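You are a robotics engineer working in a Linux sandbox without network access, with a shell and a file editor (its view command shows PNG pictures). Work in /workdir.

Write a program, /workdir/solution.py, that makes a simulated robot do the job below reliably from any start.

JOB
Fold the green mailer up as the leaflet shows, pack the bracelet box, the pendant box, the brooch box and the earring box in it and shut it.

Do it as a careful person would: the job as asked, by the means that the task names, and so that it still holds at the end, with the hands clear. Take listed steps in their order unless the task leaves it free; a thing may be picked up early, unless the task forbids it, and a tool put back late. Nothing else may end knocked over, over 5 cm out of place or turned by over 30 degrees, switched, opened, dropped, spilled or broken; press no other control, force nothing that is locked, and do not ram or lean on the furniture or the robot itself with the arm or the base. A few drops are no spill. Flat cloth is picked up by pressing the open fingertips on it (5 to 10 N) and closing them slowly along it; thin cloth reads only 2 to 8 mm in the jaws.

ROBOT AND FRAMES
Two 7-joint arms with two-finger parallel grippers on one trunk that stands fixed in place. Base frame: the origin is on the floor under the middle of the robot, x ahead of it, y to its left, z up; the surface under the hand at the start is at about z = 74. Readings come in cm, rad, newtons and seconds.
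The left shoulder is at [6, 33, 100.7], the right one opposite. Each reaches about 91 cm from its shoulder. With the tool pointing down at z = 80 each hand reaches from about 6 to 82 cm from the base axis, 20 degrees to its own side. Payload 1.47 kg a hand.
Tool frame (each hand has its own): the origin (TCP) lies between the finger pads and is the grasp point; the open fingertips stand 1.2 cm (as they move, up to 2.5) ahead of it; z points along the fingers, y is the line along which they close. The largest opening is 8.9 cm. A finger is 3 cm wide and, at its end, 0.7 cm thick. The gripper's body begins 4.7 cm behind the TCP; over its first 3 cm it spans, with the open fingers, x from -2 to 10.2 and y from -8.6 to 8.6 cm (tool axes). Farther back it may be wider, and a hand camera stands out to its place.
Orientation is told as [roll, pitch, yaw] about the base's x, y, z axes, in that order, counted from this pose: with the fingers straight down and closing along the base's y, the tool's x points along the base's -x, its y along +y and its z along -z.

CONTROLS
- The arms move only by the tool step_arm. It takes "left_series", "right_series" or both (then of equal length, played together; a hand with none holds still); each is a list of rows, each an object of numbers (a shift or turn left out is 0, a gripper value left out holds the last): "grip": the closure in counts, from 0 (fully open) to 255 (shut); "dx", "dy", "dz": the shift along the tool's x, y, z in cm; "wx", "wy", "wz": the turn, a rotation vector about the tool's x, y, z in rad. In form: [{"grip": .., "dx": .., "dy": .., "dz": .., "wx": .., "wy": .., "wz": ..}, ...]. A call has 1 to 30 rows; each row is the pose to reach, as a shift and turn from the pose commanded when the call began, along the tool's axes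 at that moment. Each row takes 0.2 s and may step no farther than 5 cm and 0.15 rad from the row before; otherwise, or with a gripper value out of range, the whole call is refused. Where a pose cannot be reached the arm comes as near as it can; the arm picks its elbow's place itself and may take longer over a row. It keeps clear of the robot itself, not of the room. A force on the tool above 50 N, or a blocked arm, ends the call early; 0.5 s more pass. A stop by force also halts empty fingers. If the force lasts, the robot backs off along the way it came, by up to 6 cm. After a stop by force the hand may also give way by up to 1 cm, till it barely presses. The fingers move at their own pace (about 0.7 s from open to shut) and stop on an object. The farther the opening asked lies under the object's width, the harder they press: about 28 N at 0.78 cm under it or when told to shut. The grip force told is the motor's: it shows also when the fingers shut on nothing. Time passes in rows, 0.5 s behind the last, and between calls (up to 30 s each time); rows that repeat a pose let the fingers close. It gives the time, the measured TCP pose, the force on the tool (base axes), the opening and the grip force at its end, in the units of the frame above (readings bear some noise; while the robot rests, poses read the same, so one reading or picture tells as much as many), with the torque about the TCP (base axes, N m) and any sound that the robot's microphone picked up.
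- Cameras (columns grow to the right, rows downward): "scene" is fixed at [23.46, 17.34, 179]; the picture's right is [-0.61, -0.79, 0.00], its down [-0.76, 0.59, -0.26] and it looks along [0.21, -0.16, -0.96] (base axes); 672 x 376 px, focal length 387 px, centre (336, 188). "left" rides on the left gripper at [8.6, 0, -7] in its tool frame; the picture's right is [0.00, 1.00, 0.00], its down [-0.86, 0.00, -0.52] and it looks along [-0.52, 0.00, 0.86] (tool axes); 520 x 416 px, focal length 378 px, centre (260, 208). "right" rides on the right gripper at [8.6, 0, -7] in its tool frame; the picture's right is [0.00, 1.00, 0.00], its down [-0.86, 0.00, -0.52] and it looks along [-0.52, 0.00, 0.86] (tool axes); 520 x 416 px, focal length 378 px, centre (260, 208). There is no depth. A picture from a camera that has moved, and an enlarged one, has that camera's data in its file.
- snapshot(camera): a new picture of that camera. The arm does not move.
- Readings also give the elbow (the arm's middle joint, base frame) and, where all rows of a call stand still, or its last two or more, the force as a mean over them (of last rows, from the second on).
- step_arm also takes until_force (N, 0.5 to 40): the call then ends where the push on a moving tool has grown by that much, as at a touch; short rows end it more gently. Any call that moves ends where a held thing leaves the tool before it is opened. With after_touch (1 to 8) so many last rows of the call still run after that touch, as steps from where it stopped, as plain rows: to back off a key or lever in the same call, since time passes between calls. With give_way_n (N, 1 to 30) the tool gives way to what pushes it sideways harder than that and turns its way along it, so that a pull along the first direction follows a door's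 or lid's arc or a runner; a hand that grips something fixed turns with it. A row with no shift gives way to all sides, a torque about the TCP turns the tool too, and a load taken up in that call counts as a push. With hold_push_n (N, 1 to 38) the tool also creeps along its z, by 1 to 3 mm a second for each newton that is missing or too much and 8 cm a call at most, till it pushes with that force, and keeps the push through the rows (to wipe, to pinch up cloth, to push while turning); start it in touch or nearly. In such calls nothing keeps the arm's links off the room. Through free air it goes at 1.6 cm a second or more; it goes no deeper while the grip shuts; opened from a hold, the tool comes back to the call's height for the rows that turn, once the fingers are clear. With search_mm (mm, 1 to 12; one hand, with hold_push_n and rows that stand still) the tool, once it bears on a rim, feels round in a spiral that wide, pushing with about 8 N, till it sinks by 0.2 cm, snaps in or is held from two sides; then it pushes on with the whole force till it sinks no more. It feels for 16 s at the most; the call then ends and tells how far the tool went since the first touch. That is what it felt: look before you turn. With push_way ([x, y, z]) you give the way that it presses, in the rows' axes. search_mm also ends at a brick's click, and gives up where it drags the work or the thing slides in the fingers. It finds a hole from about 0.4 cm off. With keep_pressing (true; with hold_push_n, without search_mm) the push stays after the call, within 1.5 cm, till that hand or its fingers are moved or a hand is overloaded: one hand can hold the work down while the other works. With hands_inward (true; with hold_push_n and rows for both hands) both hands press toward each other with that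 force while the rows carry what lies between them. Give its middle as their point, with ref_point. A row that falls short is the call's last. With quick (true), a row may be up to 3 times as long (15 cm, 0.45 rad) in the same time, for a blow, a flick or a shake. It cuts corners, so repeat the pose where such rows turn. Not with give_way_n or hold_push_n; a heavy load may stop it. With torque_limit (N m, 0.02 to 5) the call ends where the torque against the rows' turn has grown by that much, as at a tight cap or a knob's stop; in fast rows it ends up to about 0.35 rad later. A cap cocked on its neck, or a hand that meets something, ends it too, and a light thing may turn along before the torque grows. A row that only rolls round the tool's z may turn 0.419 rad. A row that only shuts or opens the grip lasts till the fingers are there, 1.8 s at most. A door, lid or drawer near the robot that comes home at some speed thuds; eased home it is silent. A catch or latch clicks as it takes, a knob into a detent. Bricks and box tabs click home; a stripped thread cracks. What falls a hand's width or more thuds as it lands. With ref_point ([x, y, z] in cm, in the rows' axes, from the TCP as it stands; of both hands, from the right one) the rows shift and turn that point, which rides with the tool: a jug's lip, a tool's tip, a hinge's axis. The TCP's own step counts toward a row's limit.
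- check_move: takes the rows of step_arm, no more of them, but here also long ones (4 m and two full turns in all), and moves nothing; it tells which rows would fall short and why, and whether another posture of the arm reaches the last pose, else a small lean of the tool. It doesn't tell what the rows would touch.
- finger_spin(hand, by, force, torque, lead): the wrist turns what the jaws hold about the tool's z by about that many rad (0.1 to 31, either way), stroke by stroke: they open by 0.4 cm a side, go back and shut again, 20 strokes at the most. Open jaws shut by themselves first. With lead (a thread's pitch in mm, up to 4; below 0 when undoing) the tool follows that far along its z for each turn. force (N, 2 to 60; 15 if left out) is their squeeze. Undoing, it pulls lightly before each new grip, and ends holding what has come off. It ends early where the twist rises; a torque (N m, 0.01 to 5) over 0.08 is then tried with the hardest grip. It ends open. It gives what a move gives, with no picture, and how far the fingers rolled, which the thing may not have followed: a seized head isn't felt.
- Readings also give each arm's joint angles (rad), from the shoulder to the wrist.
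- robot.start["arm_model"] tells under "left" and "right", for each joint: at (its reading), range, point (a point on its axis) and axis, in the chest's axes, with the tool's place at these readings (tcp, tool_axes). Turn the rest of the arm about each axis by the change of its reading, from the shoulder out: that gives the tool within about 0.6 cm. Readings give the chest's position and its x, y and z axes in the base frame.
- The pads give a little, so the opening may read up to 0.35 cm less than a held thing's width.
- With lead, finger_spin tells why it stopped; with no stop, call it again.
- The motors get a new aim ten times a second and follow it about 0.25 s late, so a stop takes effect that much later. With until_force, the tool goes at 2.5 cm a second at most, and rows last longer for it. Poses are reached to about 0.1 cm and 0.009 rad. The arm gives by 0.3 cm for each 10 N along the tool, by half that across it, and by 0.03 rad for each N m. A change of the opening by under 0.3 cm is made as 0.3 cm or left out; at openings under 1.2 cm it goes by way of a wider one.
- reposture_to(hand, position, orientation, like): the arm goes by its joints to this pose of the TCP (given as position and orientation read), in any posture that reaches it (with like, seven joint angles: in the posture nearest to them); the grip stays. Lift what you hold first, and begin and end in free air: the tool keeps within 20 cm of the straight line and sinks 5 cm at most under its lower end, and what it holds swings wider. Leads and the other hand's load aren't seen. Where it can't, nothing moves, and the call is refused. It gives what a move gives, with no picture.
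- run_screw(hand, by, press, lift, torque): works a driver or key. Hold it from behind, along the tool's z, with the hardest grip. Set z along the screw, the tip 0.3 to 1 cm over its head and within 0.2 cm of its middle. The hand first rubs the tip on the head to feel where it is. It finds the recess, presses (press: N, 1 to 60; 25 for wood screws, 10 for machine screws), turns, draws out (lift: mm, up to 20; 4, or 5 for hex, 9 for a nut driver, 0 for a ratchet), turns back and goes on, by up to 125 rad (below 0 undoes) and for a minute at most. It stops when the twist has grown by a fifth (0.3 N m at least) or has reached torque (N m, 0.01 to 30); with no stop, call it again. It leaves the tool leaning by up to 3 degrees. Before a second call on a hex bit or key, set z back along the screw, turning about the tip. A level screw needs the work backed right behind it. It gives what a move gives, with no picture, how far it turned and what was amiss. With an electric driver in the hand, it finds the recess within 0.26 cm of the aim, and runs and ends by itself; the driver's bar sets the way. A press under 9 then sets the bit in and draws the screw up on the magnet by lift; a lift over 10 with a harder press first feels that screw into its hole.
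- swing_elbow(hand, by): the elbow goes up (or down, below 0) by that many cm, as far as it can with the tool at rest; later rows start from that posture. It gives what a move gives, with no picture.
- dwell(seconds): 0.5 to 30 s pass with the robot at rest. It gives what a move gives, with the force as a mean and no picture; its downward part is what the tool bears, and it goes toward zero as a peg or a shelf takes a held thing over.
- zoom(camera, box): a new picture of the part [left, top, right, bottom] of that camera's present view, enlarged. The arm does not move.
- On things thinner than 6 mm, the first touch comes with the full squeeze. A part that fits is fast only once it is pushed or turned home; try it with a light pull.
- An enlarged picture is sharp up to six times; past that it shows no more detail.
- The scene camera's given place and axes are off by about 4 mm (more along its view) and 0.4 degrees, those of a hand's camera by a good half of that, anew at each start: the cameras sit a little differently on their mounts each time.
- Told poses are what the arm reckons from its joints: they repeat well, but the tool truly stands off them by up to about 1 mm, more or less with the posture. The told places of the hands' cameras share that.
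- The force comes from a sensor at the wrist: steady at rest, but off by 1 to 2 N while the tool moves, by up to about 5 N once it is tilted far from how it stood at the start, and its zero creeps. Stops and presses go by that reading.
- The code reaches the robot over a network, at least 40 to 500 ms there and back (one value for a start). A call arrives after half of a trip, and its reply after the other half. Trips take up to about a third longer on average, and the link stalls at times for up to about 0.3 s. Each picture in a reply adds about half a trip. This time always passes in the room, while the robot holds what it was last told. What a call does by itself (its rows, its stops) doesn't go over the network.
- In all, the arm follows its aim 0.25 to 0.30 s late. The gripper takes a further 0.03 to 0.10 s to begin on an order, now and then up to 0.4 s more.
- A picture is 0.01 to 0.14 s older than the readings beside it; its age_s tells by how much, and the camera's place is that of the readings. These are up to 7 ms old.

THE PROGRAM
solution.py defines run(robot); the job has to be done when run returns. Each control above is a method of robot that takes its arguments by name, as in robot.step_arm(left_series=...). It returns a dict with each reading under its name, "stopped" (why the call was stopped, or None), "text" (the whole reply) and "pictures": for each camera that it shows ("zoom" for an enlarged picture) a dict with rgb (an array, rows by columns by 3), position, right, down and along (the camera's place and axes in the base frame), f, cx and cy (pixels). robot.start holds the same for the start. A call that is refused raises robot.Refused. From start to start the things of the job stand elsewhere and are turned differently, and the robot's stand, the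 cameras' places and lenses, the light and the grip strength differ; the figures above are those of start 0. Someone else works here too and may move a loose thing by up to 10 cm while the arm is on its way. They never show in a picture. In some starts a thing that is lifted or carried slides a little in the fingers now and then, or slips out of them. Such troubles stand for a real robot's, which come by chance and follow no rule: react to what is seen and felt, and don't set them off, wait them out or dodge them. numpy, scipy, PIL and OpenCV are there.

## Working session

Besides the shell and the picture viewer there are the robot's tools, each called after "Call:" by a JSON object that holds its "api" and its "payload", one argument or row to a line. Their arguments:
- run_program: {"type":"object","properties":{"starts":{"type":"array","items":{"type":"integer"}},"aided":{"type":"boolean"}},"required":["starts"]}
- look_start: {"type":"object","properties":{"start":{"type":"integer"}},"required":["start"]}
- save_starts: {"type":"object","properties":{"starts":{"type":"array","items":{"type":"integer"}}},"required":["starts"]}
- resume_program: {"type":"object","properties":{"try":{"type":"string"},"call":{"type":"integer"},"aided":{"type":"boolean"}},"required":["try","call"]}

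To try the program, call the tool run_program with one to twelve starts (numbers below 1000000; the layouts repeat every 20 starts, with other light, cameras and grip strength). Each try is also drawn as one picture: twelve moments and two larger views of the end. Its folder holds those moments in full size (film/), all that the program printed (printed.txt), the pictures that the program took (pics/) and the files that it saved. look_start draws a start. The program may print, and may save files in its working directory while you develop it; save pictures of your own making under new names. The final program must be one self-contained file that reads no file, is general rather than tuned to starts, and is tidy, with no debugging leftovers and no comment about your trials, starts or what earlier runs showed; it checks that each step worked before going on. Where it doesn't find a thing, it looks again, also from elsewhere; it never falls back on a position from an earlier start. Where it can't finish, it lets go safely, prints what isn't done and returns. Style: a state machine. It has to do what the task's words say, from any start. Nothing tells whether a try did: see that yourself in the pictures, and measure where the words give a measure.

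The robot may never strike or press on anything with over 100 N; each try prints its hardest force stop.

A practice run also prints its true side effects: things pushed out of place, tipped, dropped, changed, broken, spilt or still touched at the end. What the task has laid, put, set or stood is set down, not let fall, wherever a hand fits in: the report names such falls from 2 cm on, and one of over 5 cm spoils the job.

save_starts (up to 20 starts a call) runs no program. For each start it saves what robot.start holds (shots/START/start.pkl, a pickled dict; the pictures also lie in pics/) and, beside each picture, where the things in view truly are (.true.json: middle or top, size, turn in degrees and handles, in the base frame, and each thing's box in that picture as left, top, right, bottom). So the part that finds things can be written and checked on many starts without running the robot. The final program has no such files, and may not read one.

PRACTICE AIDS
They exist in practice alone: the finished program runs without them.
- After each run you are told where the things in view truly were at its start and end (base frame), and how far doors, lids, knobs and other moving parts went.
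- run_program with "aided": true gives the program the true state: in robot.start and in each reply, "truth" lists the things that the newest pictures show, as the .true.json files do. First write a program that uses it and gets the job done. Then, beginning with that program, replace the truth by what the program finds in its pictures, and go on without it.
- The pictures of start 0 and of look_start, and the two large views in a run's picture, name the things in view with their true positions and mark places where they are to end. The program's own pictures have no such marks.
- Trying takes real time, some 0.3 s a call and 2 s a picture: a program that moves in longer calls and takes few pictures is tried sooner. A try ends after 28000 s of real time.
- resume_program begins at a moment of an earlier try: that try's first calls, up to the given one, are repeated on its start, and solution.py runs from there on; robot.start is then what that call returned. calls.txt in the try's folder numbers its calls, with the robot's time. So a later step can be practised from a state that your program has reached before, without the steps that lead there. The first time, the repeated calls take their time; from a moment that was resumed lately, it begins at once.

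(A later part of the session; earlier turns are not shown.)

```bash
cd /workdir; wc -l src/*.py; cat src/p1_geometry.py; cat mk.sh
```

```text
     1 src/arms_saved.py
   122 src/dev.py
    13 src/e1.py
    22 src/e2.py
    41 src/e3.py
    17 src/e4.py
    14 src/e5.py
     8 src/e6.py
     2 src/e7.py
     5 src/e8.py
    23 src/e9.py
   111 src/lib0.py
   448 src/p1_geometry.py
   204 src/p2_rig.py
   329 src/p3_sight.py
   351 src/p4_fold.py
    90 src/p5_lid.py
   190 src/p6_pack.py
   236 src/p7_job.py
  2227 total
import collections
import contextlib
import copy
import enum
import itertools
import math
import re

import cv2
import numpy as np
from scipy import ndimage
from scipy.optimize import least_squares
from scipy.spatial.transform import Rotation

# ----------------------------------------------------------------------------- geometry

HANDS = ("left", "right")
SIDE = {"left": 1, "right": -1}
HAND = {1: "left", -1: "right"}
TOOL_DOWN = np.diag([-1.0, 1.0, -1.0])
UP = np.array([0.0, 0.0, 1.0])
TABLE = 74.0


def vec(*values):
    return np.array(values, float)


def unit(v):
    return v / np.linalg.norm(v)


def sin(degrees):
    return math.sin(math.radians(degrees))


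def cos(degrees):
    return math.cos(math.radians(degrees))


def wrap(degrees, period=360.0):
    return (degrees + period / 2) % period - period / 2


def turn_about(axis, radians):
    x, y, z = axis
    k = np.array([[0, -z, y], [z, 0, -x], [-y, x, 0]])
    return np.eye(3) + math.sin(radians) * k + (1 - math.cos(radians)) * k @ k


def rot_x(degrees):
    return turn_about((1, 0, 0), math.radians(degrees))


def rot_y(degrees):
    return turn_about((0, 1, 0), math.radians(degrees))


def rot_z(degrees):
    return turn_about((0, 0, 1), math.radians(degrees))


def rotvec(matrix):
    return cv2.Rodrigues(np.ascontiguousarray(matrix))[0].ravel()


def from_rotvec(vector):
    return cv2.Rodrigues(np.asarray(vector, float))[0]


class Pose:
    """A place of the TCP, the tool's axes, and the grip in counts."""

    def __init__(self, p, axes, grip):
        self.p, self.axes, self.grip = np.asarray(p, float), axes, grip

    def moved(self, shift):
        return Pose(self.p + shift, self.axes, self.grip)

    def with_grip(self, grip):
        return Pose(self.p, self.axes, grip)

    def point(self, local):
        return self.p + self.axes @ local

    def towards(self, other, part):
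        turn = from_rotvec(rotvec(self.axes.T @ other.axes) * part)
        return Pose(self.p + (other.p - self.p) * part, self.axes @ turn, other.grip)

    def upright(self):
        """The tool's axes after the least turn that points it straight down."""
        axis = np.cross(self.axes[:, 2], -UP)
        length = np.linalg.norm(axis)
        return self.axes if length < 1e-6 else turn_about(axis / length, math.atan2(length, -self.axes[2, 2])) @ self.axes

    def gap(self, other):
        return np.linalg.norm(other.p - self.p), np.linalg.norm(rotvec(self.axes.T @ other.axes))


def in_steps(path, step, turn):
    """A path of poses with further ones put in between."""
    poses = [path[0]]
    for a, b in zip(path, path[1:]):
        count = max(1, math.ceil(max(np.array(a.gap(b)) / (step, turn))))
        poses += [a.towards(b, (k + 1) / count) for k in range(count)]
    return poses


# ----------------------------------------------------------------------------- the gripper

OPEN, SHUT = 0, 255
LINK, LINK_OPEN, LINK_SWING = 5.5, math.radians(40.15), 0.85


def link_angle(grip):
    return LINK_OPEN - LINK_SWING * grip / SHUT


def opening(grip):
    return max(0.0, 2 * (0.9 + LINK * math.sin(link_angle(grip))))


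def grip_for(width):
    angle = math.asin((min(max(width, 0.0), 8.89) / 2 - 0.9) / LINK)
    return min(SHUT, max(OPEN, (LINK_OPEN - angle) / LINK_SWING * SHUT))


def tip_ahead(grip):
    return LINK * math.cos(link_angle(grip)) - 3.0


def pad_edge(grip, finger):
    """The end of one pad in the tool frame; finger 0 is the middle between the two."""
    return vec(0, finger * opening(grip) / 2, tip_ahead(grip))


def bar(a, b, half_x, half_across):
    """A box from a to b, both (y, z) in the tool frame."""
    a, b = vec(0, *a), vec(0, *b)
    along = unit(b - a)
    axes = np.column_stack([vec(1, 0, 0), np.cross(along, vec(1, 0, 0)), along])
    return (a + b) / 2, axes, vec(half_x, half_across, np.linalg.norm(b - a) / 2)


class HandShape:
    """The gripper, its camera and the arm's last link as boxes in the tool frame."""

    _made = {}

    @classmethod
    def at(cls, grip):
        key = int(round(grip / 5))
        if key not in cls._made:
            cls._made[key] = cls(key * 5)
        return cls._made[key]

    def __init__(self, grip):
        pad, tip, swing = opening(grip) / 2, tip_ahead(grip), link_angle(grip) + 0.454
        knee = 3.5 + 4.9 * math.sin(swing), -9.1 + 4.9 * math.cos(swing)
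        fingers, rest = [], []
        for s in (1, -1):
            fingers += [bar((s * (pad + 0.35), tip - 4), (s * (pad + 0.35), tip), 1.6, 0.35),
                        bar((s * (pad + 1.0), tip - 4.6), (s * (pad + 1.0), tip - 0.8), 0.8, 0.3)]
            rest += [bar((s * (pad + 0.7), tip - 4.2), (s * (pad + 2.9), tip - 6.4), 1.5, 0.65),
                     bar((s * 2.0, -7.6), (s * (pad + 1.3), tip - 4.3), 1.5, 0.7),
                     bar((s * (pad + 2.6), tip - 6.1), (s * knee[0], knee[1]), 0.8, 0.7),
                     bar((s * 3.5, -9.1), (s * (knee[0] + 0.3), knee[1] + 0.2), 0.8, 0.8)]
        rest += [bar((0, -7.5), (0, -4.7), 2.4, 5.0), bar((0, -11), (0, -7.5), 3.1, 5.0),
                 (vec(-4.4, 0, -9.7), np.eye(3), vec(1.2, 1.6, 1.9)),
                 (vec(9.4, 0, -8.3), rot_y(-31), vec(1.6, 1.6, 1.6)),
                 (vec(6.0, 0, -11.3), rot_y(-31), vec(3.5, 0.7, 0.7))]
        for angle in (0, 45):
            rest += [(vec(0, 0, -13.5), rot_z(angle), vec(3.4, 3.4, 2.5)),
                     (vec(0, 0, -22.5), rot_z(angle), vec(3.5, 3.5, 6.5))]
        boxes = fingers + rest
        self.fingers = len(fingers)
        self.centres, self.axes, self.halves = (np.array(part) for part in zip(*boxes))
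        signs = np.array(list(itertools.product((-1, 1), repeat=3)))
        self.corners = np.array([centre + signs * half @ axes.T for centre, axes, half in boxes])
        self.outline = []
        for centre, axes, half in boxes:
            ticks = [np.linspace(-h, h, int(h / 1.1) + 2) for h in half]
            grid = np.stack(np.meshgrid(*ticks), -1).reshape(-1, 3)
            self.outline.append(centre + grid[(np.abs(grid) > half - 1e-6).any(1)] @ axes.T)
        self.finger_points = np.vstack(self.outline[:self.fingers])
        self.body_points = np.vstack(self.outline[self.fingers:])
        self.points = np.vstack(self.outline)

    def distances(self, local):
        """How far each point lies from each box (rows: boxes)."""
        over = np.abs((local[None] - self.centres[:, None]) @ self.axes) - self.halves[:, None]
        return np.linalg.norm(np.maximum(over, 0), axis=2) + np.minimum(over.max(2), 0)


def hand_gap(pose, points, fingers=True):
    """The least distance between a hand and some points."""
    shape = HandShape.at(pose.grip)
    local = (points - pose.p) @ pose.axes
    local = local[(np.abs(local[:, 1]) < 13) & (local[:, 0] > -9) & (local[:, 0] < 16) & (local[:, 2] < 7)]
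    if not len(local):
        return 4.0
    return min(4.0, shape.distances(local)[0 if fingers else shape.fingers:].min())


def hand_points(pose, fingers=True):
    shape = HandShape.at(pose.grip)
    return pose.p + (shape.points if fingers else shape.body_points) @ pose.axes.T


# ----------------------------------------------------------------------------- the arms

class ArmModel:
    """Kinematics of one arm, from the joint axes that the robot tells."""

    def __init__(self, told, chest, chest_axes):
        turn = np.array(chest_axes, float).T
        self.home = np.array(told["at"])
        self.low, self.high = np.array(told["range"]).T
        self.points = np.array(told["point"]) @ turn.T + chest
        self.axes = np.array([unit(turn @ a) for a in told["axis"]])
        self.tcp = turn @ told["tcp"] + chest
        self.tool = Rotation.from_matrix(turn @ np.array(told["tool_axes"]).T).as_matrix()
        self.skews = np.array([[[0, -z, y], [z, 0, -x], [-y, x, 0]] for x, y, z in self.axes])
        self.squares = self.skews @ self.skews

    def forward(self, joints):
        """The TCP, the tool's axes, and each joint's point and axis."""
        change = (joints - self.home)[:, None, None]
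        turns = np.eye(3) + np.sin(change) * self.skews + (1 - np.cos(change)) * self.squares
        turn, shift = np.eye(3), np.zeros(3)
        points, axes = np.empty((7, 3)), np.empty((7, 3))
        for i in range(7):
            points[i], axes[i] = turn @ self.points[i] + shift, turn @ self.axes[i]
            turn = turn @ turns[i]
            shift = points[i] - turn @ self.points[i]
        return turn @ self.tcp + shift, turn @ self.tool, points, axes

    def seeds(self, pose, joints):
        """Postures to start a search from: the arm swung toward the pose, the wrist rolled either way."""
        joints = joints.copy()
        there, here = pose.point(vec(0, 0, -25)) - self.points[1], self.forward(joints)[0] - self.points[1]
        joints[0] += (math.atan2(there[1], there[0]) - math.atan2(here[1], here[0])) * self.axes[0, 2]
        _, tool, _, axes = self.forward(joints)
        turn = tool.T @ pose.axes
        roll = joints[6] + math.atan2(turn[1, 0] - turn[0, 1], turn[0, 0] + turn[1, 1]) * (axes[6] @ tool[:, 2])
        rolls = [r for r in roll + 2 * math.pi * np.arange(-1, 2) if abs(r) < 3.9]
        return [np.append(joints[:6], np.clip(r, self.low[6] + 0.1, self.high[6] - 0.1)) for r in rolls]

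    def solve(self, pose, joints, rounds=25):
        """The joint angles near the given ones that reach a pose, or None."""
        joints = np.array(joints, float)
        for _ in range(rounds):
            tcp, tool, points, axes = self.forward(joints)
            miss = np.concatenate([(pose.p - tcp) / 25, rotvec(pose.axes @ tool.T)])
            if np.abs(miss).max() < 2e-3:
                return joints
            jacobian = np.vstack([np.cross(axes, tcp - points).T / 25, axes.T])
            stuck = (joints <= self.low + 0.061) | (joints >= self.high - 0.061)
            jacobian[:, stuck & (np.sign(jacobian.T @ miss) == np.sign(joints - (self.low + self.high) / 2))] = 0
            step = jacobian.T @ np.linalg.solve(jacobian @ jacobian.T + 1e-3 * np.eye(6), miss)
            joints = np.clip(joints + step * min(1.0, 0.5 / np.abs(step).max(initial=1e-9)),
                             self.low + 0.06, self.high - 0.06)
        return None

    def swivels(self, pose, joints):
        """The postures that reach the same pose with the elbow swung to either side."""
        found = [joints]
        for way in (1, -1):
            now, last = joints, None
            for _ in range(7):
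                tcp, _, points, axes = self.forward(now)
                idle = np.linalg.svd(np.vstack([np.cross(axes, tcp - points).T / 25, axes.T]))[2][-1]
                last = idle * (way if last is None else np.sign(idle @ last))
                now = self.solve(pose, np.clip(now + 0.4 * last, self.low, self.high))
                if now is None:
                    break
                found.append(now)
        return found

    def follow(self, poses, joints):
        """The joint angles along poses, as the robot would pick them; or None."""
        found = []
        for pose in poses:
            joints = self.solve(pose, joints)
            if joints is None:
                return None
            found.append(joints)
        return np.array(found)

    def balls(self, joints):
        """Centres of spheres (see BALL_RADII) that cover the arm, then the hand."""
        tcp, tool, points, axes = self.forward(joints)
        shoulder, elbow, wrist = points[1], points[3], points[5]
        centres = [shoulder - UP * 22, shoulder - UP * 11, shoulder, (shoulder + points[2]) / 2, points[2]]
        centres += [elbow + (wrist - elbow) * t for t in (0, 0.2, 0.4, 0.6, 0.8)]
        centres += [wrist - axes[5] * 4, wrist + axes[5] * 4] + [tcp - tool[:, 2] * back for back in (29, 23, 17)]
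        return np.vstack([centres, tcp + HAND_BALLS @ tool.T])


ARM_BALLS = 15
HAND_BALLS = np.array([(9.4, 0, -8.5), (5, 0, -11), (0, 0, -10), (0, 5.5, -6.5), (0, -5.5, -6.5)])
BALL_RADII = np.array([6.5] * 5 + [6.5, 6.5, 6.0, 6.5, 6.5] + [4.5] * 2 + [4.5, 4.2, 4.0] + [3.5, 2.5, 5.0, 3.0, 3.0])


# ----------------------------------------------------------------------------- the mailer

CARD = 0.3
WALL_X, WALL_Y, WALL_H = 5.65, 9.83, 5.9
LID, LID_HINGE = 10.96, 6.04


def mirrored(half):
    return half + [(x, -y) for x, y in reversed(half)]


def blank_panels():
    """Each panel's parent, a point of its crease, the crease's axis and its outline when flat."""
    notch = [(-10.49 - 1.08 * (1 - cos(a)), 1.08 * sin(a)) for a in (15, 45, 70, 90)]
    ear = [(5.95, 9.49), (5.95, 14.2), (6.4, 14.72), (9.7, 14.72), (11.1, 12.2), (11.3, 9.49)]
    wing = [(11.8, 8.72), (11.95, 9.6), (12.3, 10.3), (12.95, 11.2), (14.0, 12.2), (16.45, 13.72),
            (20.05, 13.72), (21.95, 8.72)]
    tuck = [(22.5, 8.24)] + [(25.57 + 2.3 * sin(a), 5.94 + 2.3 * cos(a)) for a in (0, 22, 45, 68, 90)]
    panels = {
        "base": (None, (0, 0), (0, 1), mirrored([(-WALL_X, WALL_Y), (WALL_X, WALL_Y)])),
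        "front": ("base", (-WALL_X, 0), (0, 1), mirrored(notch + [(-11.57, 9.55), (-WALL_X, 9.55)])),
        "back": ("base", (WALL_X, 0), (0, -1), mirrored([(WALL_X, 9.55), (11.54, 9.55)])),
        "lid": ("back", (11.54, 0), (0, -1), mirrored([(11.54, 8.77), (22.5, 8.77)])),
        "tuck": ("lid", (22.5, 0), (0, -1), mirrored(tuck)),
    }
    for s in (1, -1):
        for name, parent, crease, outline in (
                ("front ear", "front", 9.49, [(-x, y) for x, y in ear]),
                ("back ear", "back", 9.49, ear),
                ("wing", "lid", 8.72, wing),
                ("outer", "base", WALL_Y, [(-5.8, WALL_Y), (-5.8, 15.73), (5.8, 15.73), (5.8, WALL_Y)]),
                ("top", ("outer", s), 15.73, [(-5.35, 15.73), (-5.35, 16.4), (5.35, 16.4), (5.35, 15.73)]),
                ("inner", ("top", s), 16.4, [(-5.33, 16.4), (-5.07, 22.1), (5.07, 22.1), (5.33, 16.4)])):
            panels[name, s] = (parent, (0, s * crease), (s, 0), [(x, s * y) for x, y in outline])
    return panels


PANELS = blank_panels()
EARS = [(ear, side) for side in (1, -1) for ear in ("front ear", "back ear")]


def panel_grid(outline, pitch=0.9):
    """Points all over a flat panel, its rim included."""
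    rim = np.array(outline, float)
    points = [a + (b - a) * t for a, b in zip(rim, np.roll(rim, -1, 0))
              for t in np.arange(0, 1, pitch / max(np.linalg.norm(b - a), pitch))]
    contour = rim.astype(np.float32)
    points += [(x, y) for x in np.arange(rim[:, 0].min(), rim[:, 0].max(), 1.3 * pitch)
               for y in np.arange(rim[:, 1].min(), rim[:, 1].max(), 1.3 * pitch)
               if cv2.pointPolygonTest(contour, (x, y), True) > 0.3]
    return np.column_stack([np.array(points), np.zeros(len(points))])


PANEL_GRIDS = {name: panel_grid(panel[3]) for name, panel in PANELS.items()}


class Thing:
    """Something that lies level, with a frame of its own."""

    def __init__(self, name, origin, yaw, folds):
        self.name, self.origin, self.yaw, self.axes, self.folds = name, vec(*origin), yaw, rot_z(yaw), folds

    def placed(self, x, y, yaw, folds=()):
        other = copy.copy(self)
        Thing.__init__(other, self.name, (x, y, self.origin[2]), yaw, {**self.folds, **dict(folds)})
        return other

    def shifted(self, x, y):
        return self.placed(*self.world((x, y, 0))[:2], self.yaw)

    def towards(self, other, part):
        x, y, _ = self.origin + (other.origin - self.origin) * part
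        return self.placed(x, y, self.yaw + (other.yaw - self.yaw) * part)

    def world(self, local):
        return self.origin + np.asarray(local, float) @ self.axes.T

    def local(self, world):
        return (np.asarray(world, float) - self.origin) @ self.axes

    def pose(self, place, turn, grip, feature=None):
        """The hand, turned from straight down, with a point of it (its tip) at a place in this frame."""
        axes = self.axes @ turn @ TOOL_DOWN
        return Pose(self.world(place) - axes @ (pad_edge(grip, 0) if feature is None else feature), axes, grip)


class Mailer(Thing):
    """Where the mailer lies and how far each crease is folded (degrees).

    Its own frame: x from the base's middle toward the lid, y to the left, z up from the table.
    """

    height = CARD

    def __init__(self, x, y, yaw):
        super().__init__("mailer", (x, y, TABLE), yaw, dict.fromkeys(PANELS, 0.0))

    def folded(self, folds):
        return self.placed(*self.origin[:2], self.yaw, folds)

    def placing(self, name):
        """Turn and shift that take a panel's flat coordinates (z from mid-card) to the mailer's frame."""
        parent, point, axis, _ = PANELS[name]
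        if parent is None:
            return np.eye(3), UP * CARD / 2
        turn, shift = self.placing(parent)
        own, point = turn_about((*axis, 0), math.radians(self.folds[name])), vec(*point, 0)
        return turn @ own, shift + turn @ (point - own @ point)

    def on(self, name, flat):
        turn, shift = self.placing(name)
        return np.asarray(flat, float) @ turn.T + shift

    def points(self, without=()):
        return self.world(np.vstack([self.on(n, PANEL_GRIDS[n]) for n in PANELS if n not in without]))

    def sheets(self):
        """The rim of each panel, with half its thickness as a vector."""
        sheets = []
        for name, (_, _, _, outline) in PANELS.items():
            turn, shift = self.placing(name)
            rim = self.world(np.array(outline) @ turn[:, :2].T + shift)
            sheets.append((rim, self.axes @ turn[:, 2] * CARD / 2))
        return sheets


BOX_SIZES = {"bracelet box": (11.0, 4.0), "pendant box": (6.2, 4.4), "brooch box": (5.2, 4.2), "earring box": (4.4, 4.4)}


class Box(Thing):
    """A jewellery box; its origin is the middle of its underside and its x runs along its length."""

    height = 1.7

    def __init__(self, name, origin=(0, 0, TABLE), yaw=0.0):
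        super().__init__(name, origin, yaw, {})
        self.size = vec(*BOX_SIZES[name])

    def rim(self, height, margin=0.0):
        return self.world([(*(self.size / 2 + margin) * corner, height) for corner in ((1, 1), (-1, 1), (-1, -1), (1, -1))])

    def sheets(self):
        low, high = self.rim(0), self.rim(self.height)
        return [(rim, np.zeros(3)) for rim in (high, *[np.array([low[i - 1], low[i], high[i], high[i - 1]]) for i in range(4)])]
#!/bin/bash
# ./mk.sh [final] | ./mk.sh [stop=STATE] [resume=RUN:CALL] [keep]
cd /workdir; cat src/p[1-7]_*.py > solution.py
if [ "$1" != final ]; then cat src/dev.py >> solution.py
python3 - "$@" <<'P' >> solution.py
import sys,pickle,glob,base64,zlib
for a in sys.argv[1:]:
    k,_,v=a.partition('=')
    if k=='stop': print('STOP_AT=%r'%v)
    if k=='keep': print('KEEP=True')
    if k=='add': print(open(v).read())
    if k=='resume':
        r,n=v.split(':'); s=pickle.load(open(glob.glob('runs/%s*/states.pkl'%r)[0],'rb'))[int(n)]
        print('RESUME=pickle.loads(zlib.decompress(base64.b64decode(%r)))'%base64.b64encode(zlib.compress(pickle.dumps(s))).decode())
P
fi
python3 -c "import ast;ast.parse(open('solution.py').read())"; python3 -m pyflakes solution.py 2>/dev/null | head
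```

```bash
cd /workdir; cat src/p2_rig.py
```

```text
# ----------------------------------------------------------------------------- moving the robot

class Trouble(Exception):
    """A step could not be done."""


Course = collections.namedtuple("Course", "mark start balls work")
CRUISE, GIVE = 27.0, 0.03
ROOM_WIDTH = {"left": 51.0, "right": 62.0}


class Rig:
    """The two arms: keeps track of what they were told and turns paths of poses into calls."""

    def __init__(self, robot):
        self.robot, self.reply = robot, robot.start
        chest = np.array(self.reply["chest position"])
        self.arms = {h: ArmModel(self.reply["arm_model"][h], chest, self.reply["chest axes"]) for h in HANDS}
        self.aims, self.planned, self.rest, self.moved_last = {}, {}, {}, None
        self.rest_place = {h: vec(42, 29 * SIDE[h], TABLE + CRUISE + 2) for h in HANDS}
        for hand, arm in self.arms.items():
            self.sync(hand, grip_for(self.width(hand)))
            pose = Pose(self.rest_place[hand], rot_z(-90 * SIDE[hand]) @ TOOL_DOWN, OPEN)
            self.rest[hand] = arm.solve(pose, vec(0, -0.4, 0, 2.2, 0, 1.3, 1.6))

    def width(self, hand):
        return self.reply[hand + "_gripper_width"]

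    def force(self, hand):
        return np.array(self.reply[hand + "_ft_force"])

    def joints(self, hand):
        return np.array(self.reply[hand + "_joint angles"])

    def pose(self, hand):
        axes = Rotation.from_euler("xyz", self.reply[hand + "_orientation"]).as_matrix() @ TOOL_DOWN
        return Pose(self.reply[hand + "_position"], axes, grip_for(self.width(hand)))

    def sync(self, hand, grip=None):
        """Takes the measured pose for the commanded one."""
        self.aims[hand] = self.pose(hand).with_grip(self.aims[hand].grip if grip is None else grip)

    def call(self, name, **arguments):
        self.reply = getattr(self.robot, name)(**arguments)
        return self.reply

    def picture(self, camera):
        return self.robot.snapshot(camera=camera)["pictures"][camera]

    def heard(self, sound):
        return sound in self.reply["text"]

    def rows(self, paths, step, turn):
        """The paths cut into equally many poses, no farther apart than a step."""
        now, rows = {h: self.aims[h] for h in paths}, {h: [] for h in paths}
        for i in range(max(map(len, paths.values()))):
            goals = {h: path[min(i, len(path) - 1)] for h, path in paths.items()}
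            gaps = np.array([now[h].gap(goal) for h, goal in goals.items()])
            count = max(1, math.ceil((gaps / (step, turn)).max() - 1e-6))
            for h, goal in goals.items():
                rows[h] += [now[h].towards(goal, (k + 1) / count) for k in range(count)]
            now = goals
        return rows

    def series(self, hand, poses):
        start, series = self.aims[hand], []
        for pose in poses:
            values = [*(pose.p - start.p) @ start.axes, *rotvec(start.axes.T @ pose.axes), pose.grip]
            series.append({k: round(float(v), 5) for k, v in zip(("dx", "dy", "dz", "wx", "wy", "wz", "grip"), values)})
        return series

    def move(self, paths, step=4.0, turn=0.13, **options):
        """Plays paths (lists of poses, by hand) together. True if it ended at a touch that was asked for."""
        rows, self.moved_last = self.rows(paths, step, turn), next(iter(paths))
        while any(rows.values()):
            count = min(30, int(2.8 / turn), *map(len, rows.values()))
            self.call("step_arm", **{h + "_series": self.series(h, r[:count]) for h, r in rows.items()}, **options)
            stop, short = self.reply["stopped"], "out of reach" in self.reply["text"]
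            if stop and "left the tool" in stop:
                count = min(count, int(re.search(r"row (\d+)", stop).group(1)))
            for hand, poses in rows.items():
                self.aims[hand] = poses[count - 1]
                free = np.linalg.norm(self.force(hand)) < 3.5
                if stop or short or free and self.aims[hand].gap(self.pose(hand))[0] > 0.25:
                    self.sync(hand)
                elif "hold_push_n" in options:
                    self.sync(hand)
                    self.aims[hand] = self.aims[hand].moved(-GIVE * self.force(hand))
            if short:
                raise Trouble("an arm fell short of its way")
            rows = {h: r[count:] for h, r in rows.items()}
            if stop and "left the tool" in stop:
                rows = self.rows(rows, step, turn)
            elif stop and "until_force" in options and "limit" not in stop:
                return True
            elif stop:
                raise Trouble(stop.split(";")[0])
        return False

    def go(self, hand, *poses, **options):
        return self.move({hand: list(poses)}, **options)

    def shift(self, hand, by, **options):
        return self.go(hand, self.aims[hand].moved(by), **options)

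    def grip(self, hand, grip):
        self.go(hand, self.aims[hand].with_grip(grip))

    def push(self, hand, force, way, poses=None, rows=8, **options):
        """Presses along a way with a steady force, standing still or following poses."""
        way = [float(v) for v in way @ self.aims[hand].axes]
        return self.move({hand: poses or [self.aims[hand]] * rows}, hold_push_n=force, push_way=way, **options)

    def reposture(self, hand, joints):
        tcp, tool, _, _ = self.arms[hand].forward(joints)
        angles = Rotation.from_matrix(tool @ TOOL_DOWN).as_euler("xyz")
        self.call("reposture_to", hand=hand, position=tcp.tolist(), orientation=angles.tolist(), like=joints.tolist())
        self.sync(hand)
        if self.reply["stopped"]:
            raise Trouble(self.reply["stopped"])

    def above(self, pose):
        return Pose((*pose.p[:2], max(TABLE + CRUISE, pose.p[2])), pose.axes, pose.grip)

    def courses(self, hand, path):
        """The ways in which an arm can go from rest along a path, each with a mark (1 is good, under 0 is bad)."""
        arm, found, top = self.arms[hand], [], self.above(path[0])
        down, work = in_steps([top, path[0]], 7, 0.25), in_steps(path, 7, 0.25)
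        for seed in arm.seeds(top, self.rest[hand]):
            first = arm.solve(top, seed)
            for joints in [] if first is None else arm.swivels(top, first):
                on = arm.follow(down + work[1:], joints)
                if on is None:
                    continue
                lead = np.linspace(self.rest[hand], joints, 7)
                balls = np.array([arm.balls(j) for j in (*lead, *on)])
                swerve = np.array([arm.forward(j)[0] for j in lead]) - np.linspace(self.rest_place[hand], top.p, 7)
                rooms = ((np.minimum(on - arm.low, arm.high - on).min() - 0.06) / 0.2,
                         (ROOM_WIDTH[hand] - balls[..., 1] * SIDE[hand] - BALL_RADII).min() / 3,
                         (np.linalg.norm(balls[:, 10:, None] - balls[:, None, :4], axis=3).min() - 12) / 4,
                         (balls[:, 4:ARM_BALLS, 2].min() - TABLE - 6) / 4, (balls[..., 0].min() + 14) / 4,
                         (1.0 - np.abs(np.diff(on, axis=0)).max()) / 0.5,
                         (17 - np.linalg.norm(swerve, axis=1).max()) / 5, (swerve[:, 2].min() + 4) / 2,
                         (np.maximum(balls[:, 4:7, 0] - 4, balls[:, 4:7, 1] * SIDE[hand] - 4).min() - 14) / 4)
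                found.append(Course(min(1.0, *rooms) - 0.03 * np.linalg.norm((joints - self.rest[hand])[:6]),
                                    joints, balls, len(work)))
        return found

    def plan(self, paths):
        """The best courses for one path, or for two of which the second is gone while the first is under way."""
        options = [self.courses(hand, path) for hand, path in paths.items()]
        for hand in set(HANDS) - set(paths):
            options.insert(0, [Course(1.0, None, self.arms[hand].balls(self.joints(hand))[None], 1)])
        best = -math.inf, None
        for courses in itertools.product(*options):
            mark = min(course.mark for course in courses) + 0.1 * sum(course.mark for course in courses)
            if mark > best[0]:
                first, second = courses
                gaps = np.linalg.norm(first.balls[-first.work:, None, :, None] - second.balls[:, None], axis=4)
                gaps[..., ARM_BALLS:, ARM_BALLS:] = np.inf
                mark = min(mark, ((gaps - BALL_RADII[:, None] - BALL_RADII).min() + 1) / 4)
            if mark > best[0]:
                best = mark, courses[-len(paths):]
        return best

    def choose(self, options, paths_of):
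        """Picks the option whose paths suit the arms best; come() then takes the postures planned for them."""
        best = -0.3, None, None
        for option in options:
            paths = paths_of(option)
            mark, courses = self.plan(paths)
            if mark > best[0]:
                best = mark, option, dict(zip(paths, courses))
            if mark > 0.8:
                break
        if best[2] is None:
            raise Trouble("the arms cannot reach the work")
        self.planned = best[2]
        return best[1]

    def come(self, hand, pose, gap=3.0):
        """From rest to a little over a pose."""
        if hand in self.planned:
            self.reposture(hand, self.planned.pop(hand).start)
        self.go(hand, self.above(pose), *[pose.moved(UP * (gap + h)) for h in (4.5, 2.5, 1, 0)])

    def retire(self, hand):
        """Straight up, then to rest with open fingers."""
        self.sync(hand)
        top = self.above(self.aims[hand])
        self.go(hand, top, top.with_grip(OPEN))
        self.reposture(hand, self.rest[hand])

    def withdraw(self, hand):
        """Lets go of the mailer and backs away to rest, from wherever the hand is."""
        self.sync(hand)
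        if self.width(hand) < 3 and self.aims[hand].grip == SHUT and self.width(hand) > 0.12:
            self.grip(hand, grip_for(self.width(hand) + 2))
        if self.aims[hand].p[2] < TABLE + CRUISE - 3:
            self.shift(hand, self.aims[hand].axes[:, 2] * -7, step=1.5)
        if np.abs(self.joints(hand) - self.rest[hand]).max() > 0.1 or self.width(hand) < 8.5:
            self.retire(hand)
```

```bash
cd /workdir; cat src/p3_sight.py
```

```text
# ----------------------------------------------------------------------------- seeing

# Colours are told as log(red / green), log(blue / green) and log(green), each less that of the table's wood.
# Each entry is a colour and how far a pixel may lie from it.
COLOURS = {
    "wood": ((0.0, 0.0, -0.15), (0.07, 0.085, 0.65)),
    "bracelet box": ((-0.12, 0.30, -1.65), (0.22, 0.26, 0.9)),
    "pendant box": ((-0.08, 0.15, -0.1), (0.09, 0.09, 0.8)),
    "brooch box": ((0.26, 0.88, -1.2), (0.25, 0.42, 1.0)),
    "earring box": ((0.28, 0.37, -0.5), (0.18, 0.2, 0.9)),
}
LENS_PRIOR = {"scene": np.repeat((0.4, 0.007), 3), "left": np.repeat((0.2, 0.0035), 3), "right": np.repeat((0.2, 0.0035), 3)}
PIXEL_WEIGHT = 0.2


class Camera:
    """What is learnt about one camera: its error of place and aim, and how it shows wood."""

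    def __init__(self, name):
        self.name, self.error, self.wood = name, np.zeros(6), None

    def wood_in(self, colours):
        guess, reach = (vec(0.15, -0.3), 0.13) if self.wood is None else (self.wood[:2], 0.05)
        for _ in range(3):
            wood = colours[(np.abs(colours[..., :2] - guess) < reach).all(2) & (colours[..., 2] > 4.2)]
            if len(wood) < 3000:
                return vec(*guess, 5.0) if self.wood is None else self.wood
            guess, reach = np.median(wood[:, :2], 0), 0.06
        self.wood = vec(*guess, np.median(wood[:, 2]))
        return self.wood


class View:
    """One picture, with the means to tell where a point falls in it."""

    def __init__(self, camera, picture, rig):
        self.camera, self.place = camera, np.array(picture["position"], float)
        self.axes = np.column_stack([picture[k] for k in ("right", "down", "along")])
        self.f, self.centre = float(picture["f"]), vec(picture["cx"], picture["cy"]) - 0.5
        light = np.log(cv2.GaussianBlur(np.asarray(picture["rgb"], np.float32), (0, 0), 0.7) + 6)
        colours = np.dstack([light[..., 0] - light[..., 1], light[..., 2] - light[..., 1], light[..., 1]])
        self.colours = (colours - camera.wood_in(colours)).astype(np.float32)
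        self.shares, self.levels = {}, {}
        self.clear = 1 - cv2.dilate(self.robot_mask(rig), np.ones((7, 7))).astype(np.float32)

    def robot_mask(self, rig):
        mask = np.zeros(self.colours.shape[:2], np.uint8)
        for hand, arm in rig.arms.items():
            pose = rig.pose(hand)
            for corners in pose.p + HandShape.at(pose.grip).corners @ pose.axes.T:
                if ((corners - self.place) @ self.axes[:, 2]).min() > 2:
                    cv2.fillConvexPoly(mask, cv2.convexHull(self.project(corners).astype(np.int32)), 1)
            for centre, radius in zip(arm.balls(rig.joints(hand))[:ARM_BALLS], BALL_RADII):
                depth = (centre - self.place) @ self.axes[:, 2]
                if depth > 2 * radius:
                    cv2.circle(mask, tuple(map(int, self.project(centre))), int(self.f * radius / depth), 1, -1)
        return mask

    def share(self, name):
        """For each pixel, from 0 to 1, how much it looks like a thing."""
        if name not in self.shares:
            if name == "mailer":
                share = (-self.colours[..., 0] - 0.45 * np.maximum(self.colours[..., 1], 0) - 0.04) / 0.36
            else:
                colour, reach = COLOURS[name]
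                share = 1.75 - 1.25 * np.linalg.norm((self.colours - colour) / reach, axis=2)
            self.shares[name] = np.clip(share, 0, 1).astype(np.float32)
        return self.shares[name]

    def eye(self):
        return self.place + self.axes @ self.camera.error[:3]

    def project(self, points):
        local = (points - self.eye()) @ self.axes @ from_rotvec(self.camera.error[3:])
        return np.clip(self.centre + self.f * local[..., :2] / np.maximum(local[..., 2:], 0.1), -9000, 9000)

    def sample(self, name, points):
        """How much a grid of points of the room looks like a thing; 0 where it is not in sight."""
        return cv2.remap(self.share(name) * self.clear, self.project(points).astype(np.float32), None, cv2.INTER_LINEAR)

    def shrunk(self, image, shrink):
        size = (self.clear.shape[1] // shrink, self.clear.shape[0] // shrink)
        return cv2.GaussianBlur(cv2.resize(image, size, interpolation=cv2.INTER_AREA), (0, 0), 1.0)

    def level(self, name, shrink):
        """What is seen of a thing, and each pixel's weight: little where something else may hide it."""
        if (name, shrink) not in self.levels:
            other = (np.max([self.share(n) for n in (name, "wood", "mailer")], axis=0) < 0.2).astype(np.uint8)
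            other = cv2.dilate(cv2.morphologyEx(other, cv2.MORPH_OPEN, np.ones((7, 7))), np.ones((5, 5)))
            trust = self.clear * (1 - 0.7 * other.astype(np.float32))
            self.levels[name, shrink] = self.shrunk(self.share(name), shrink), self.shrunk(trust, shrink)
        return self.levels[name, shrink]

    def drawn(self, sheets, shrink):
        """A thing's outline as this view would show it."""
        canvas, eye = np.zeros(2 * (np.array(self.clear.shape) // shrink), np.uint8), self.eye()
        scale = vec(*canvas.shape[::-1]) / self.clear.shape[::-1]
        for rim, half in sheets:
            pixels = (self.project(rim + half * np.sign((eye - rim[0]) @ half)) + 0.5) * scale - 0.5
            cv2.fillPoly(canvas, [np.round(pixels * 16).astype(np.int32)], 255, cv2.LINE_AA, 4)
        return self.shrunk(canvas.astype(np.float32) / 255, shrink)

    def misfit(self, name, sheets, shrink):
        """A thing as it would look, less what is seen. An even swelling of the outline does not count."""
        seen, trust = self.level(name, shrink)
        drawn = self.drawn(sheets, shrink)
        misfit, rim = ((drawn - seen) * trust).ravel(), (drawn * (1 - drawn) * trust).ravel()
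        return misfit - rim * np.clip(rim @ misfit / (rim @ rim + 1e-3), -1.5, 1.5)


def misfit_of(thing, views, shrink=4):
    sheets = thing.sheets()
    return sum(float(np.square(view.misfit(thing.name, sheets, shrink)).sum()) for view in views)


def likeness(thing, views):
    """From 0 to 1: how much of the thing's outline is filled with its colour."""
    filled, whole = 0.0, 3.0
    for view in views:
        seen, trust = view.level(thing.name, 2)
        weight = view.drawn(thing.sheets(), 2) * trust
        filled, whole = filled + float((weight * seen).sum()), whole + float(weight.sum())
    return filled / whole


def fit(thing, views, creases=(), cameras=(), shrinks=(4, 2, 1)):
    """Fits a thing's place, the angles of some creases and the errors of some cameras to the views."""
    own = 3 + len(creases)
    first = np.concatenate([(*thing.origin[:2], thing.yaw), [thing.folds[c] for c in creases], np.zeros(6 * len(cameras))])
    values = np.concatenate([first[:own], *[camera.error for camera in cameras]])
    spread = np.concatenate([(5, 5, 20), [25] * len(creases), *[LENS_PRIOR[camera.name] for camera in cameras]])
    steps = np.concatenate([(0.06, 0.06, 0.25 if thing.folds else 1.2), [1.0] * len(creases),
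                            *[np.repeat((0.06, 0.0015), 3)] * len(cameras)])

    def made(values):
        for k, camera in enumerate(cameras):
            camera.error = values[own + 6 * k:own + 6 * k + 6]
        return thing.placed(*values[:3], zip(creases, values[3:own]))

    def misfit(view, values, sheets):
        made(values)
        return view.misfit(thing.name, sheets, shrink) * PIXEL_WEIGHT

    for shrink in shrinks:
        nudges = np.diag(steps * shrink)
        for _ in range(8):
            normal, slope, sheets = np.diag(spread ** -2.0), (values - first) / spread ** 2, made(values).sheets()
            nudged = {(k, way): made(values + way * nudges[k]).sheets() for k in range(own) for way in (1, -1)}
            for view in views:
                used = list(range(own))
                if view.camera in cameras:
                    used += list(own + 6 * cameras.index(view.camera) + np.arange(6))
                change = np.array([sum(misfit(view, values + way * nudges[k], nudged.get((k, way), sheets))
                                       * float(way / 2 / nudges[k, k]) for way in (1, -1)) for k in used])
                normal[np.ix_(used, used)] += change @ change.T
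                slope[used] += change @ misfit(view, values, sheets)
            move = -np.linalg.solve(normal, slope)
            values = values + move
            if np.abs(move / steps).max() < 0.3 * shrink:
                break
    return made(values)


def search_creases(mailer, views, groups):
    """Folds each group of creases all the way round and keeps the angle that looks best; in doubt, the one it had."""
    for group in groups:
        was = mailer.folds[group[0]]
        others = [mailer.folded(dict.fromkeys(group, angle)) for angle in range(-48 if group[0] in EARS else 0, 103, 6)]
        mailer = min([mailer, *others], key=lambda other: misfit_of(other, views) + abs(other.folds[group[0]] - was) / 30)
    return mailer


def search_place(thing, views):
    """Walks a thing in ever smaller steps toward where it looks best."""
    least = misfit_of(thing, views, 8)
    for step in (6, 3, 1.5):
        while True:
            others = [thing.placed(*(vec(*thing.origin[:2], thing.yaw) + way * (step, step, 3 * step)))
                      for way in np.vstack([np.eye(3), -np.eye(3)])]
            misfits = [misfit_of(other, views, 8) for other in others]
            if min(misfits) >= least:
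                break
            least, thing = min(misfits), others[int(np.argmin(misfits))]
    return thing


class TableMap:
    """The table from above, in cells of half a centimetre."""

    PITCH, CORNER, SHAPE = 0.5, vec(10, -65), (170, 250)

    def __init__(self):
        self.cells = self.CORNER + self.PITCH * np.stack(np.indices(self.SHAPE), -1)
        self.free = np.zeros(self.SHAPE, bool)

    def seen(self, name, views, height):
        points = np.dstack([self.cells, np.full(self.SHAPE, height)])
        return np.max([view.sample(name, points) for view in views], axis=0)

    def note(self, views, things):
        """Marks as free where the views show bare wood, and where things of the job lie."""
        self.free |= ndimage.binary_opening(self.seen("wood", views, TABLE) > 0.5) | self.under(things, 1.5)
        self.free |= ndimage.binary_closing(self.free)

    def under(self, things, margin):
        """The cells under some things and within a margin of them."""
        return self.room(~self.cover([rim for thing in things for rim, _ in thing.sheets()])) <= margin

    def room(self, cells):
        """How far each of some cells lies from the nearest other one."""
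        return ndimage.distance_transform_edt(cells) * self.PITCH

    def at(self, cells, points):
        index = np.clip(np.round((points[:, :2] - self.CORNER) / self.PITCH).astype(int), 0, np.array(self.SHAPE) - 1)
        return cells[tuple(index.T)]

    def free_stretch(self, half_width):
        """From which x to which the table is free straight ahead of the robot."""
        rows, _ = ndimage.label(self.free[:, np.abs(self.cells[0, :, 1]) <= half_width].mean(1) > 0.93)
        xs = self.cells[rows == 1 + np.bincount(rows, minlength=2)[1:].argmax(), 0, 0]
        if not len(xs):
            raise Trouble("there is no free room on the table")
        return xs[0], xs[-1]

    def cover(self, rims, corner=None, shape=None):
        """The cells under some polygons."""
        cells = np.zeros(shape or self.SHAPE, np.uint8)
        for rim in rims:
            pixels = (np.asarray(rim)[:, :2] - (self.CORNER if corner is None else corner)) / self.PITCH
            cv2.fillPoly(cells, [np.round(pixels[:, ::-1] * 16).astype(np.int32)], 1, cv2.LINE_8, 4)
        return cells > 0

    def find(self, thing, views, yaws):
        """A flat thing where its outline is best filled with its colour and lined with the ground; or None."""
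        height = thing.origin[2] + thing.height
        ground = np.max([self.seen(name, views, height) for name in {"wood", "mailer"} - {thing.name}], axis=0)
        evidence, best = self.seen(thing.name, views, height) - ground, (0.45, None)
        for yaw in yaws:
            rims = [sheet[0] for sheet in thing.placed(0, 0, yaw).sheets()]
            reach = int(np.abs(np.vstack(rims)[:, :2]).max() / self.PITCH) + 6
            inside = self.cover(rims, -self.PITCH * vec(reach, reach), (2 * reach + 1,) * 2)
            core, ring = ndimage.binary_erosion(inside), ndimage.binary_dilation(inside, iterations=3) & ~inside
            marks = np.minimum(*[cv2.filter2D(evidence * sign, -1, (part / part.sum()).astype(np.float32),
                                              borderType=cv2.BORDER_CONSTANT) for sign, part in ((1, core), (-1, ring))])
            if marks.max() > best[0]:
                best = marks.max(), thing.placed(*self.cells[np.unravel_index(marks.argmax(), self.SHAPE)], yaw)
        return best[1]


class Sight:
    """Finds the things of the job in the cameras' pictures."""

    # Places (x, y) and rolls of the left hand from which it looks about; the right hand's are their mirror images.
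    OUTLOOKS = ((50, 24, 180), (44, 24, 0), (56, 32, 0), (42, 38, 180), (54, 14, 0))

    def __init__(self, rig):
        self.rig, self.table = rig, TableMap()
        self.cameras = {name: Camera(name) for name in LENS_PRIOR}

    def views(self, *names):
        return [View(self.cameras[name], self.rig.picture(name), self.rig) for name in names or self.cameras]

    def views_from(self, outlook):
        views, (x, y, roll) = [], outlook
        for hand in HANDS:
            courses = self.rig.courses(hand, [Pose((x, y * SIDE[hand], TABLE + 34), rot_z(roll) @ TOOL_DOWN, OPEN)])
            if courses and max(course.mark for course in courses) > -0.3:
                self.rig.reposture(hand, max(courses, key=lambda course: course.mark).start)
                views += self.views(hand)
                self.rig.retire(hand)
        return views

    def survey(self, outlooks):
        """Finds the flat mailer, learns the cameras' errors from it and maps the free table."""
        for camera in self.cameras.values():
            camera.error = np.zeros(6)
        views = sum(map(self.views_from, self.OUTLOOKS[:outlooks]), []) + self.views()
        blank = self.table.find(Mailer(0, 0, 0), views, range(-180, 180, 6))
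        if blank is None:
            raise Trouble("the flat mailer is not to be seen")
        blank = fit(fit(blank, views, shrinks=(4, 2)), views, cameras=list(self.cameras.values()), shrinks=(2, 1))
        if likeness(blank, views) < 0.92:
            raise Trouble("the pictures do not agree on where the mailer lies")
        boxes = {name: self.box_in(name, views) for name in BOX_SIZES}
        self.table.note(views, [blank, *filter(None, boxes.values())])
        return blank, boxes

    def box_in(self, name, views):
        box = self.table.find(Box(name), views, range(0, 180, 10))
        return box and fit(box, [view for view in views if likeness(box, [view]) > 0.4], shrinks=(2, 1))

    def find_box(self, name):
        """Looks for a box from where the hands are, then from elsewhere."""
        views = self.views()
        box = self.box_in(name, views)
        for outlook in self.OUTLOOKS:
            if box is None:
                views += self.views_from(outlook)
                box = self.box_in(name, views)
        if box is None:
            raise Trouble(f"the {name} is not to be seen")
        self.table.note(views, [box])
        return box

    def find_mailer(self, guess, groups):
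        """The mailer, with the angles of some groups of creases measured anew."""
        views, creases = self.views(), list(dict.fromkeys(itertools.chain(*groups)))
        for outlook in (None, None, *self.OUTLOOKS[:2]):
            views += self.views_from(outlook) if outlook else []
            mailer = fit(search_creases(guess, views, groups), views, creases)
            if likeness(mailer, views) > 0.9:
                return mailer
            guess = search_place(guess, views)
        raise Trouble("the mailer does not look as it should")

    def confirm(self, mailer, busy):
        """Makes sure, while one hand is busy, that the mailer still lies where it was seen."""
        found = fit(mailer, self.views("scene", HAND[-SIDE[busy]]), shrinks=(8, 4))
        if np.linalg.norm(found.origin - mailer.origin) > 0.7 or abs(found.yaw - mailer.yaw) > 2.5:
            raise Trouble("the mailer has moved")

    def packed_boxes(self, mailer):
        """The names of the boxes that show inside the tray."""
        grid = np.stack(np.meshgrid(np.arange(-5.25, 5.5, 0.5), np.arange(-8.25, 8.5, 0.5), [2.8]), -1)[:, :, 0]
        views = self.views(*HANDS)
        return {name for name, (length, width) in BOX_SIZES.items()
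                if max(view.sample(name, mailer.world(grid)).sum() for view in views) / 4 > 0.35 * length * width}
```

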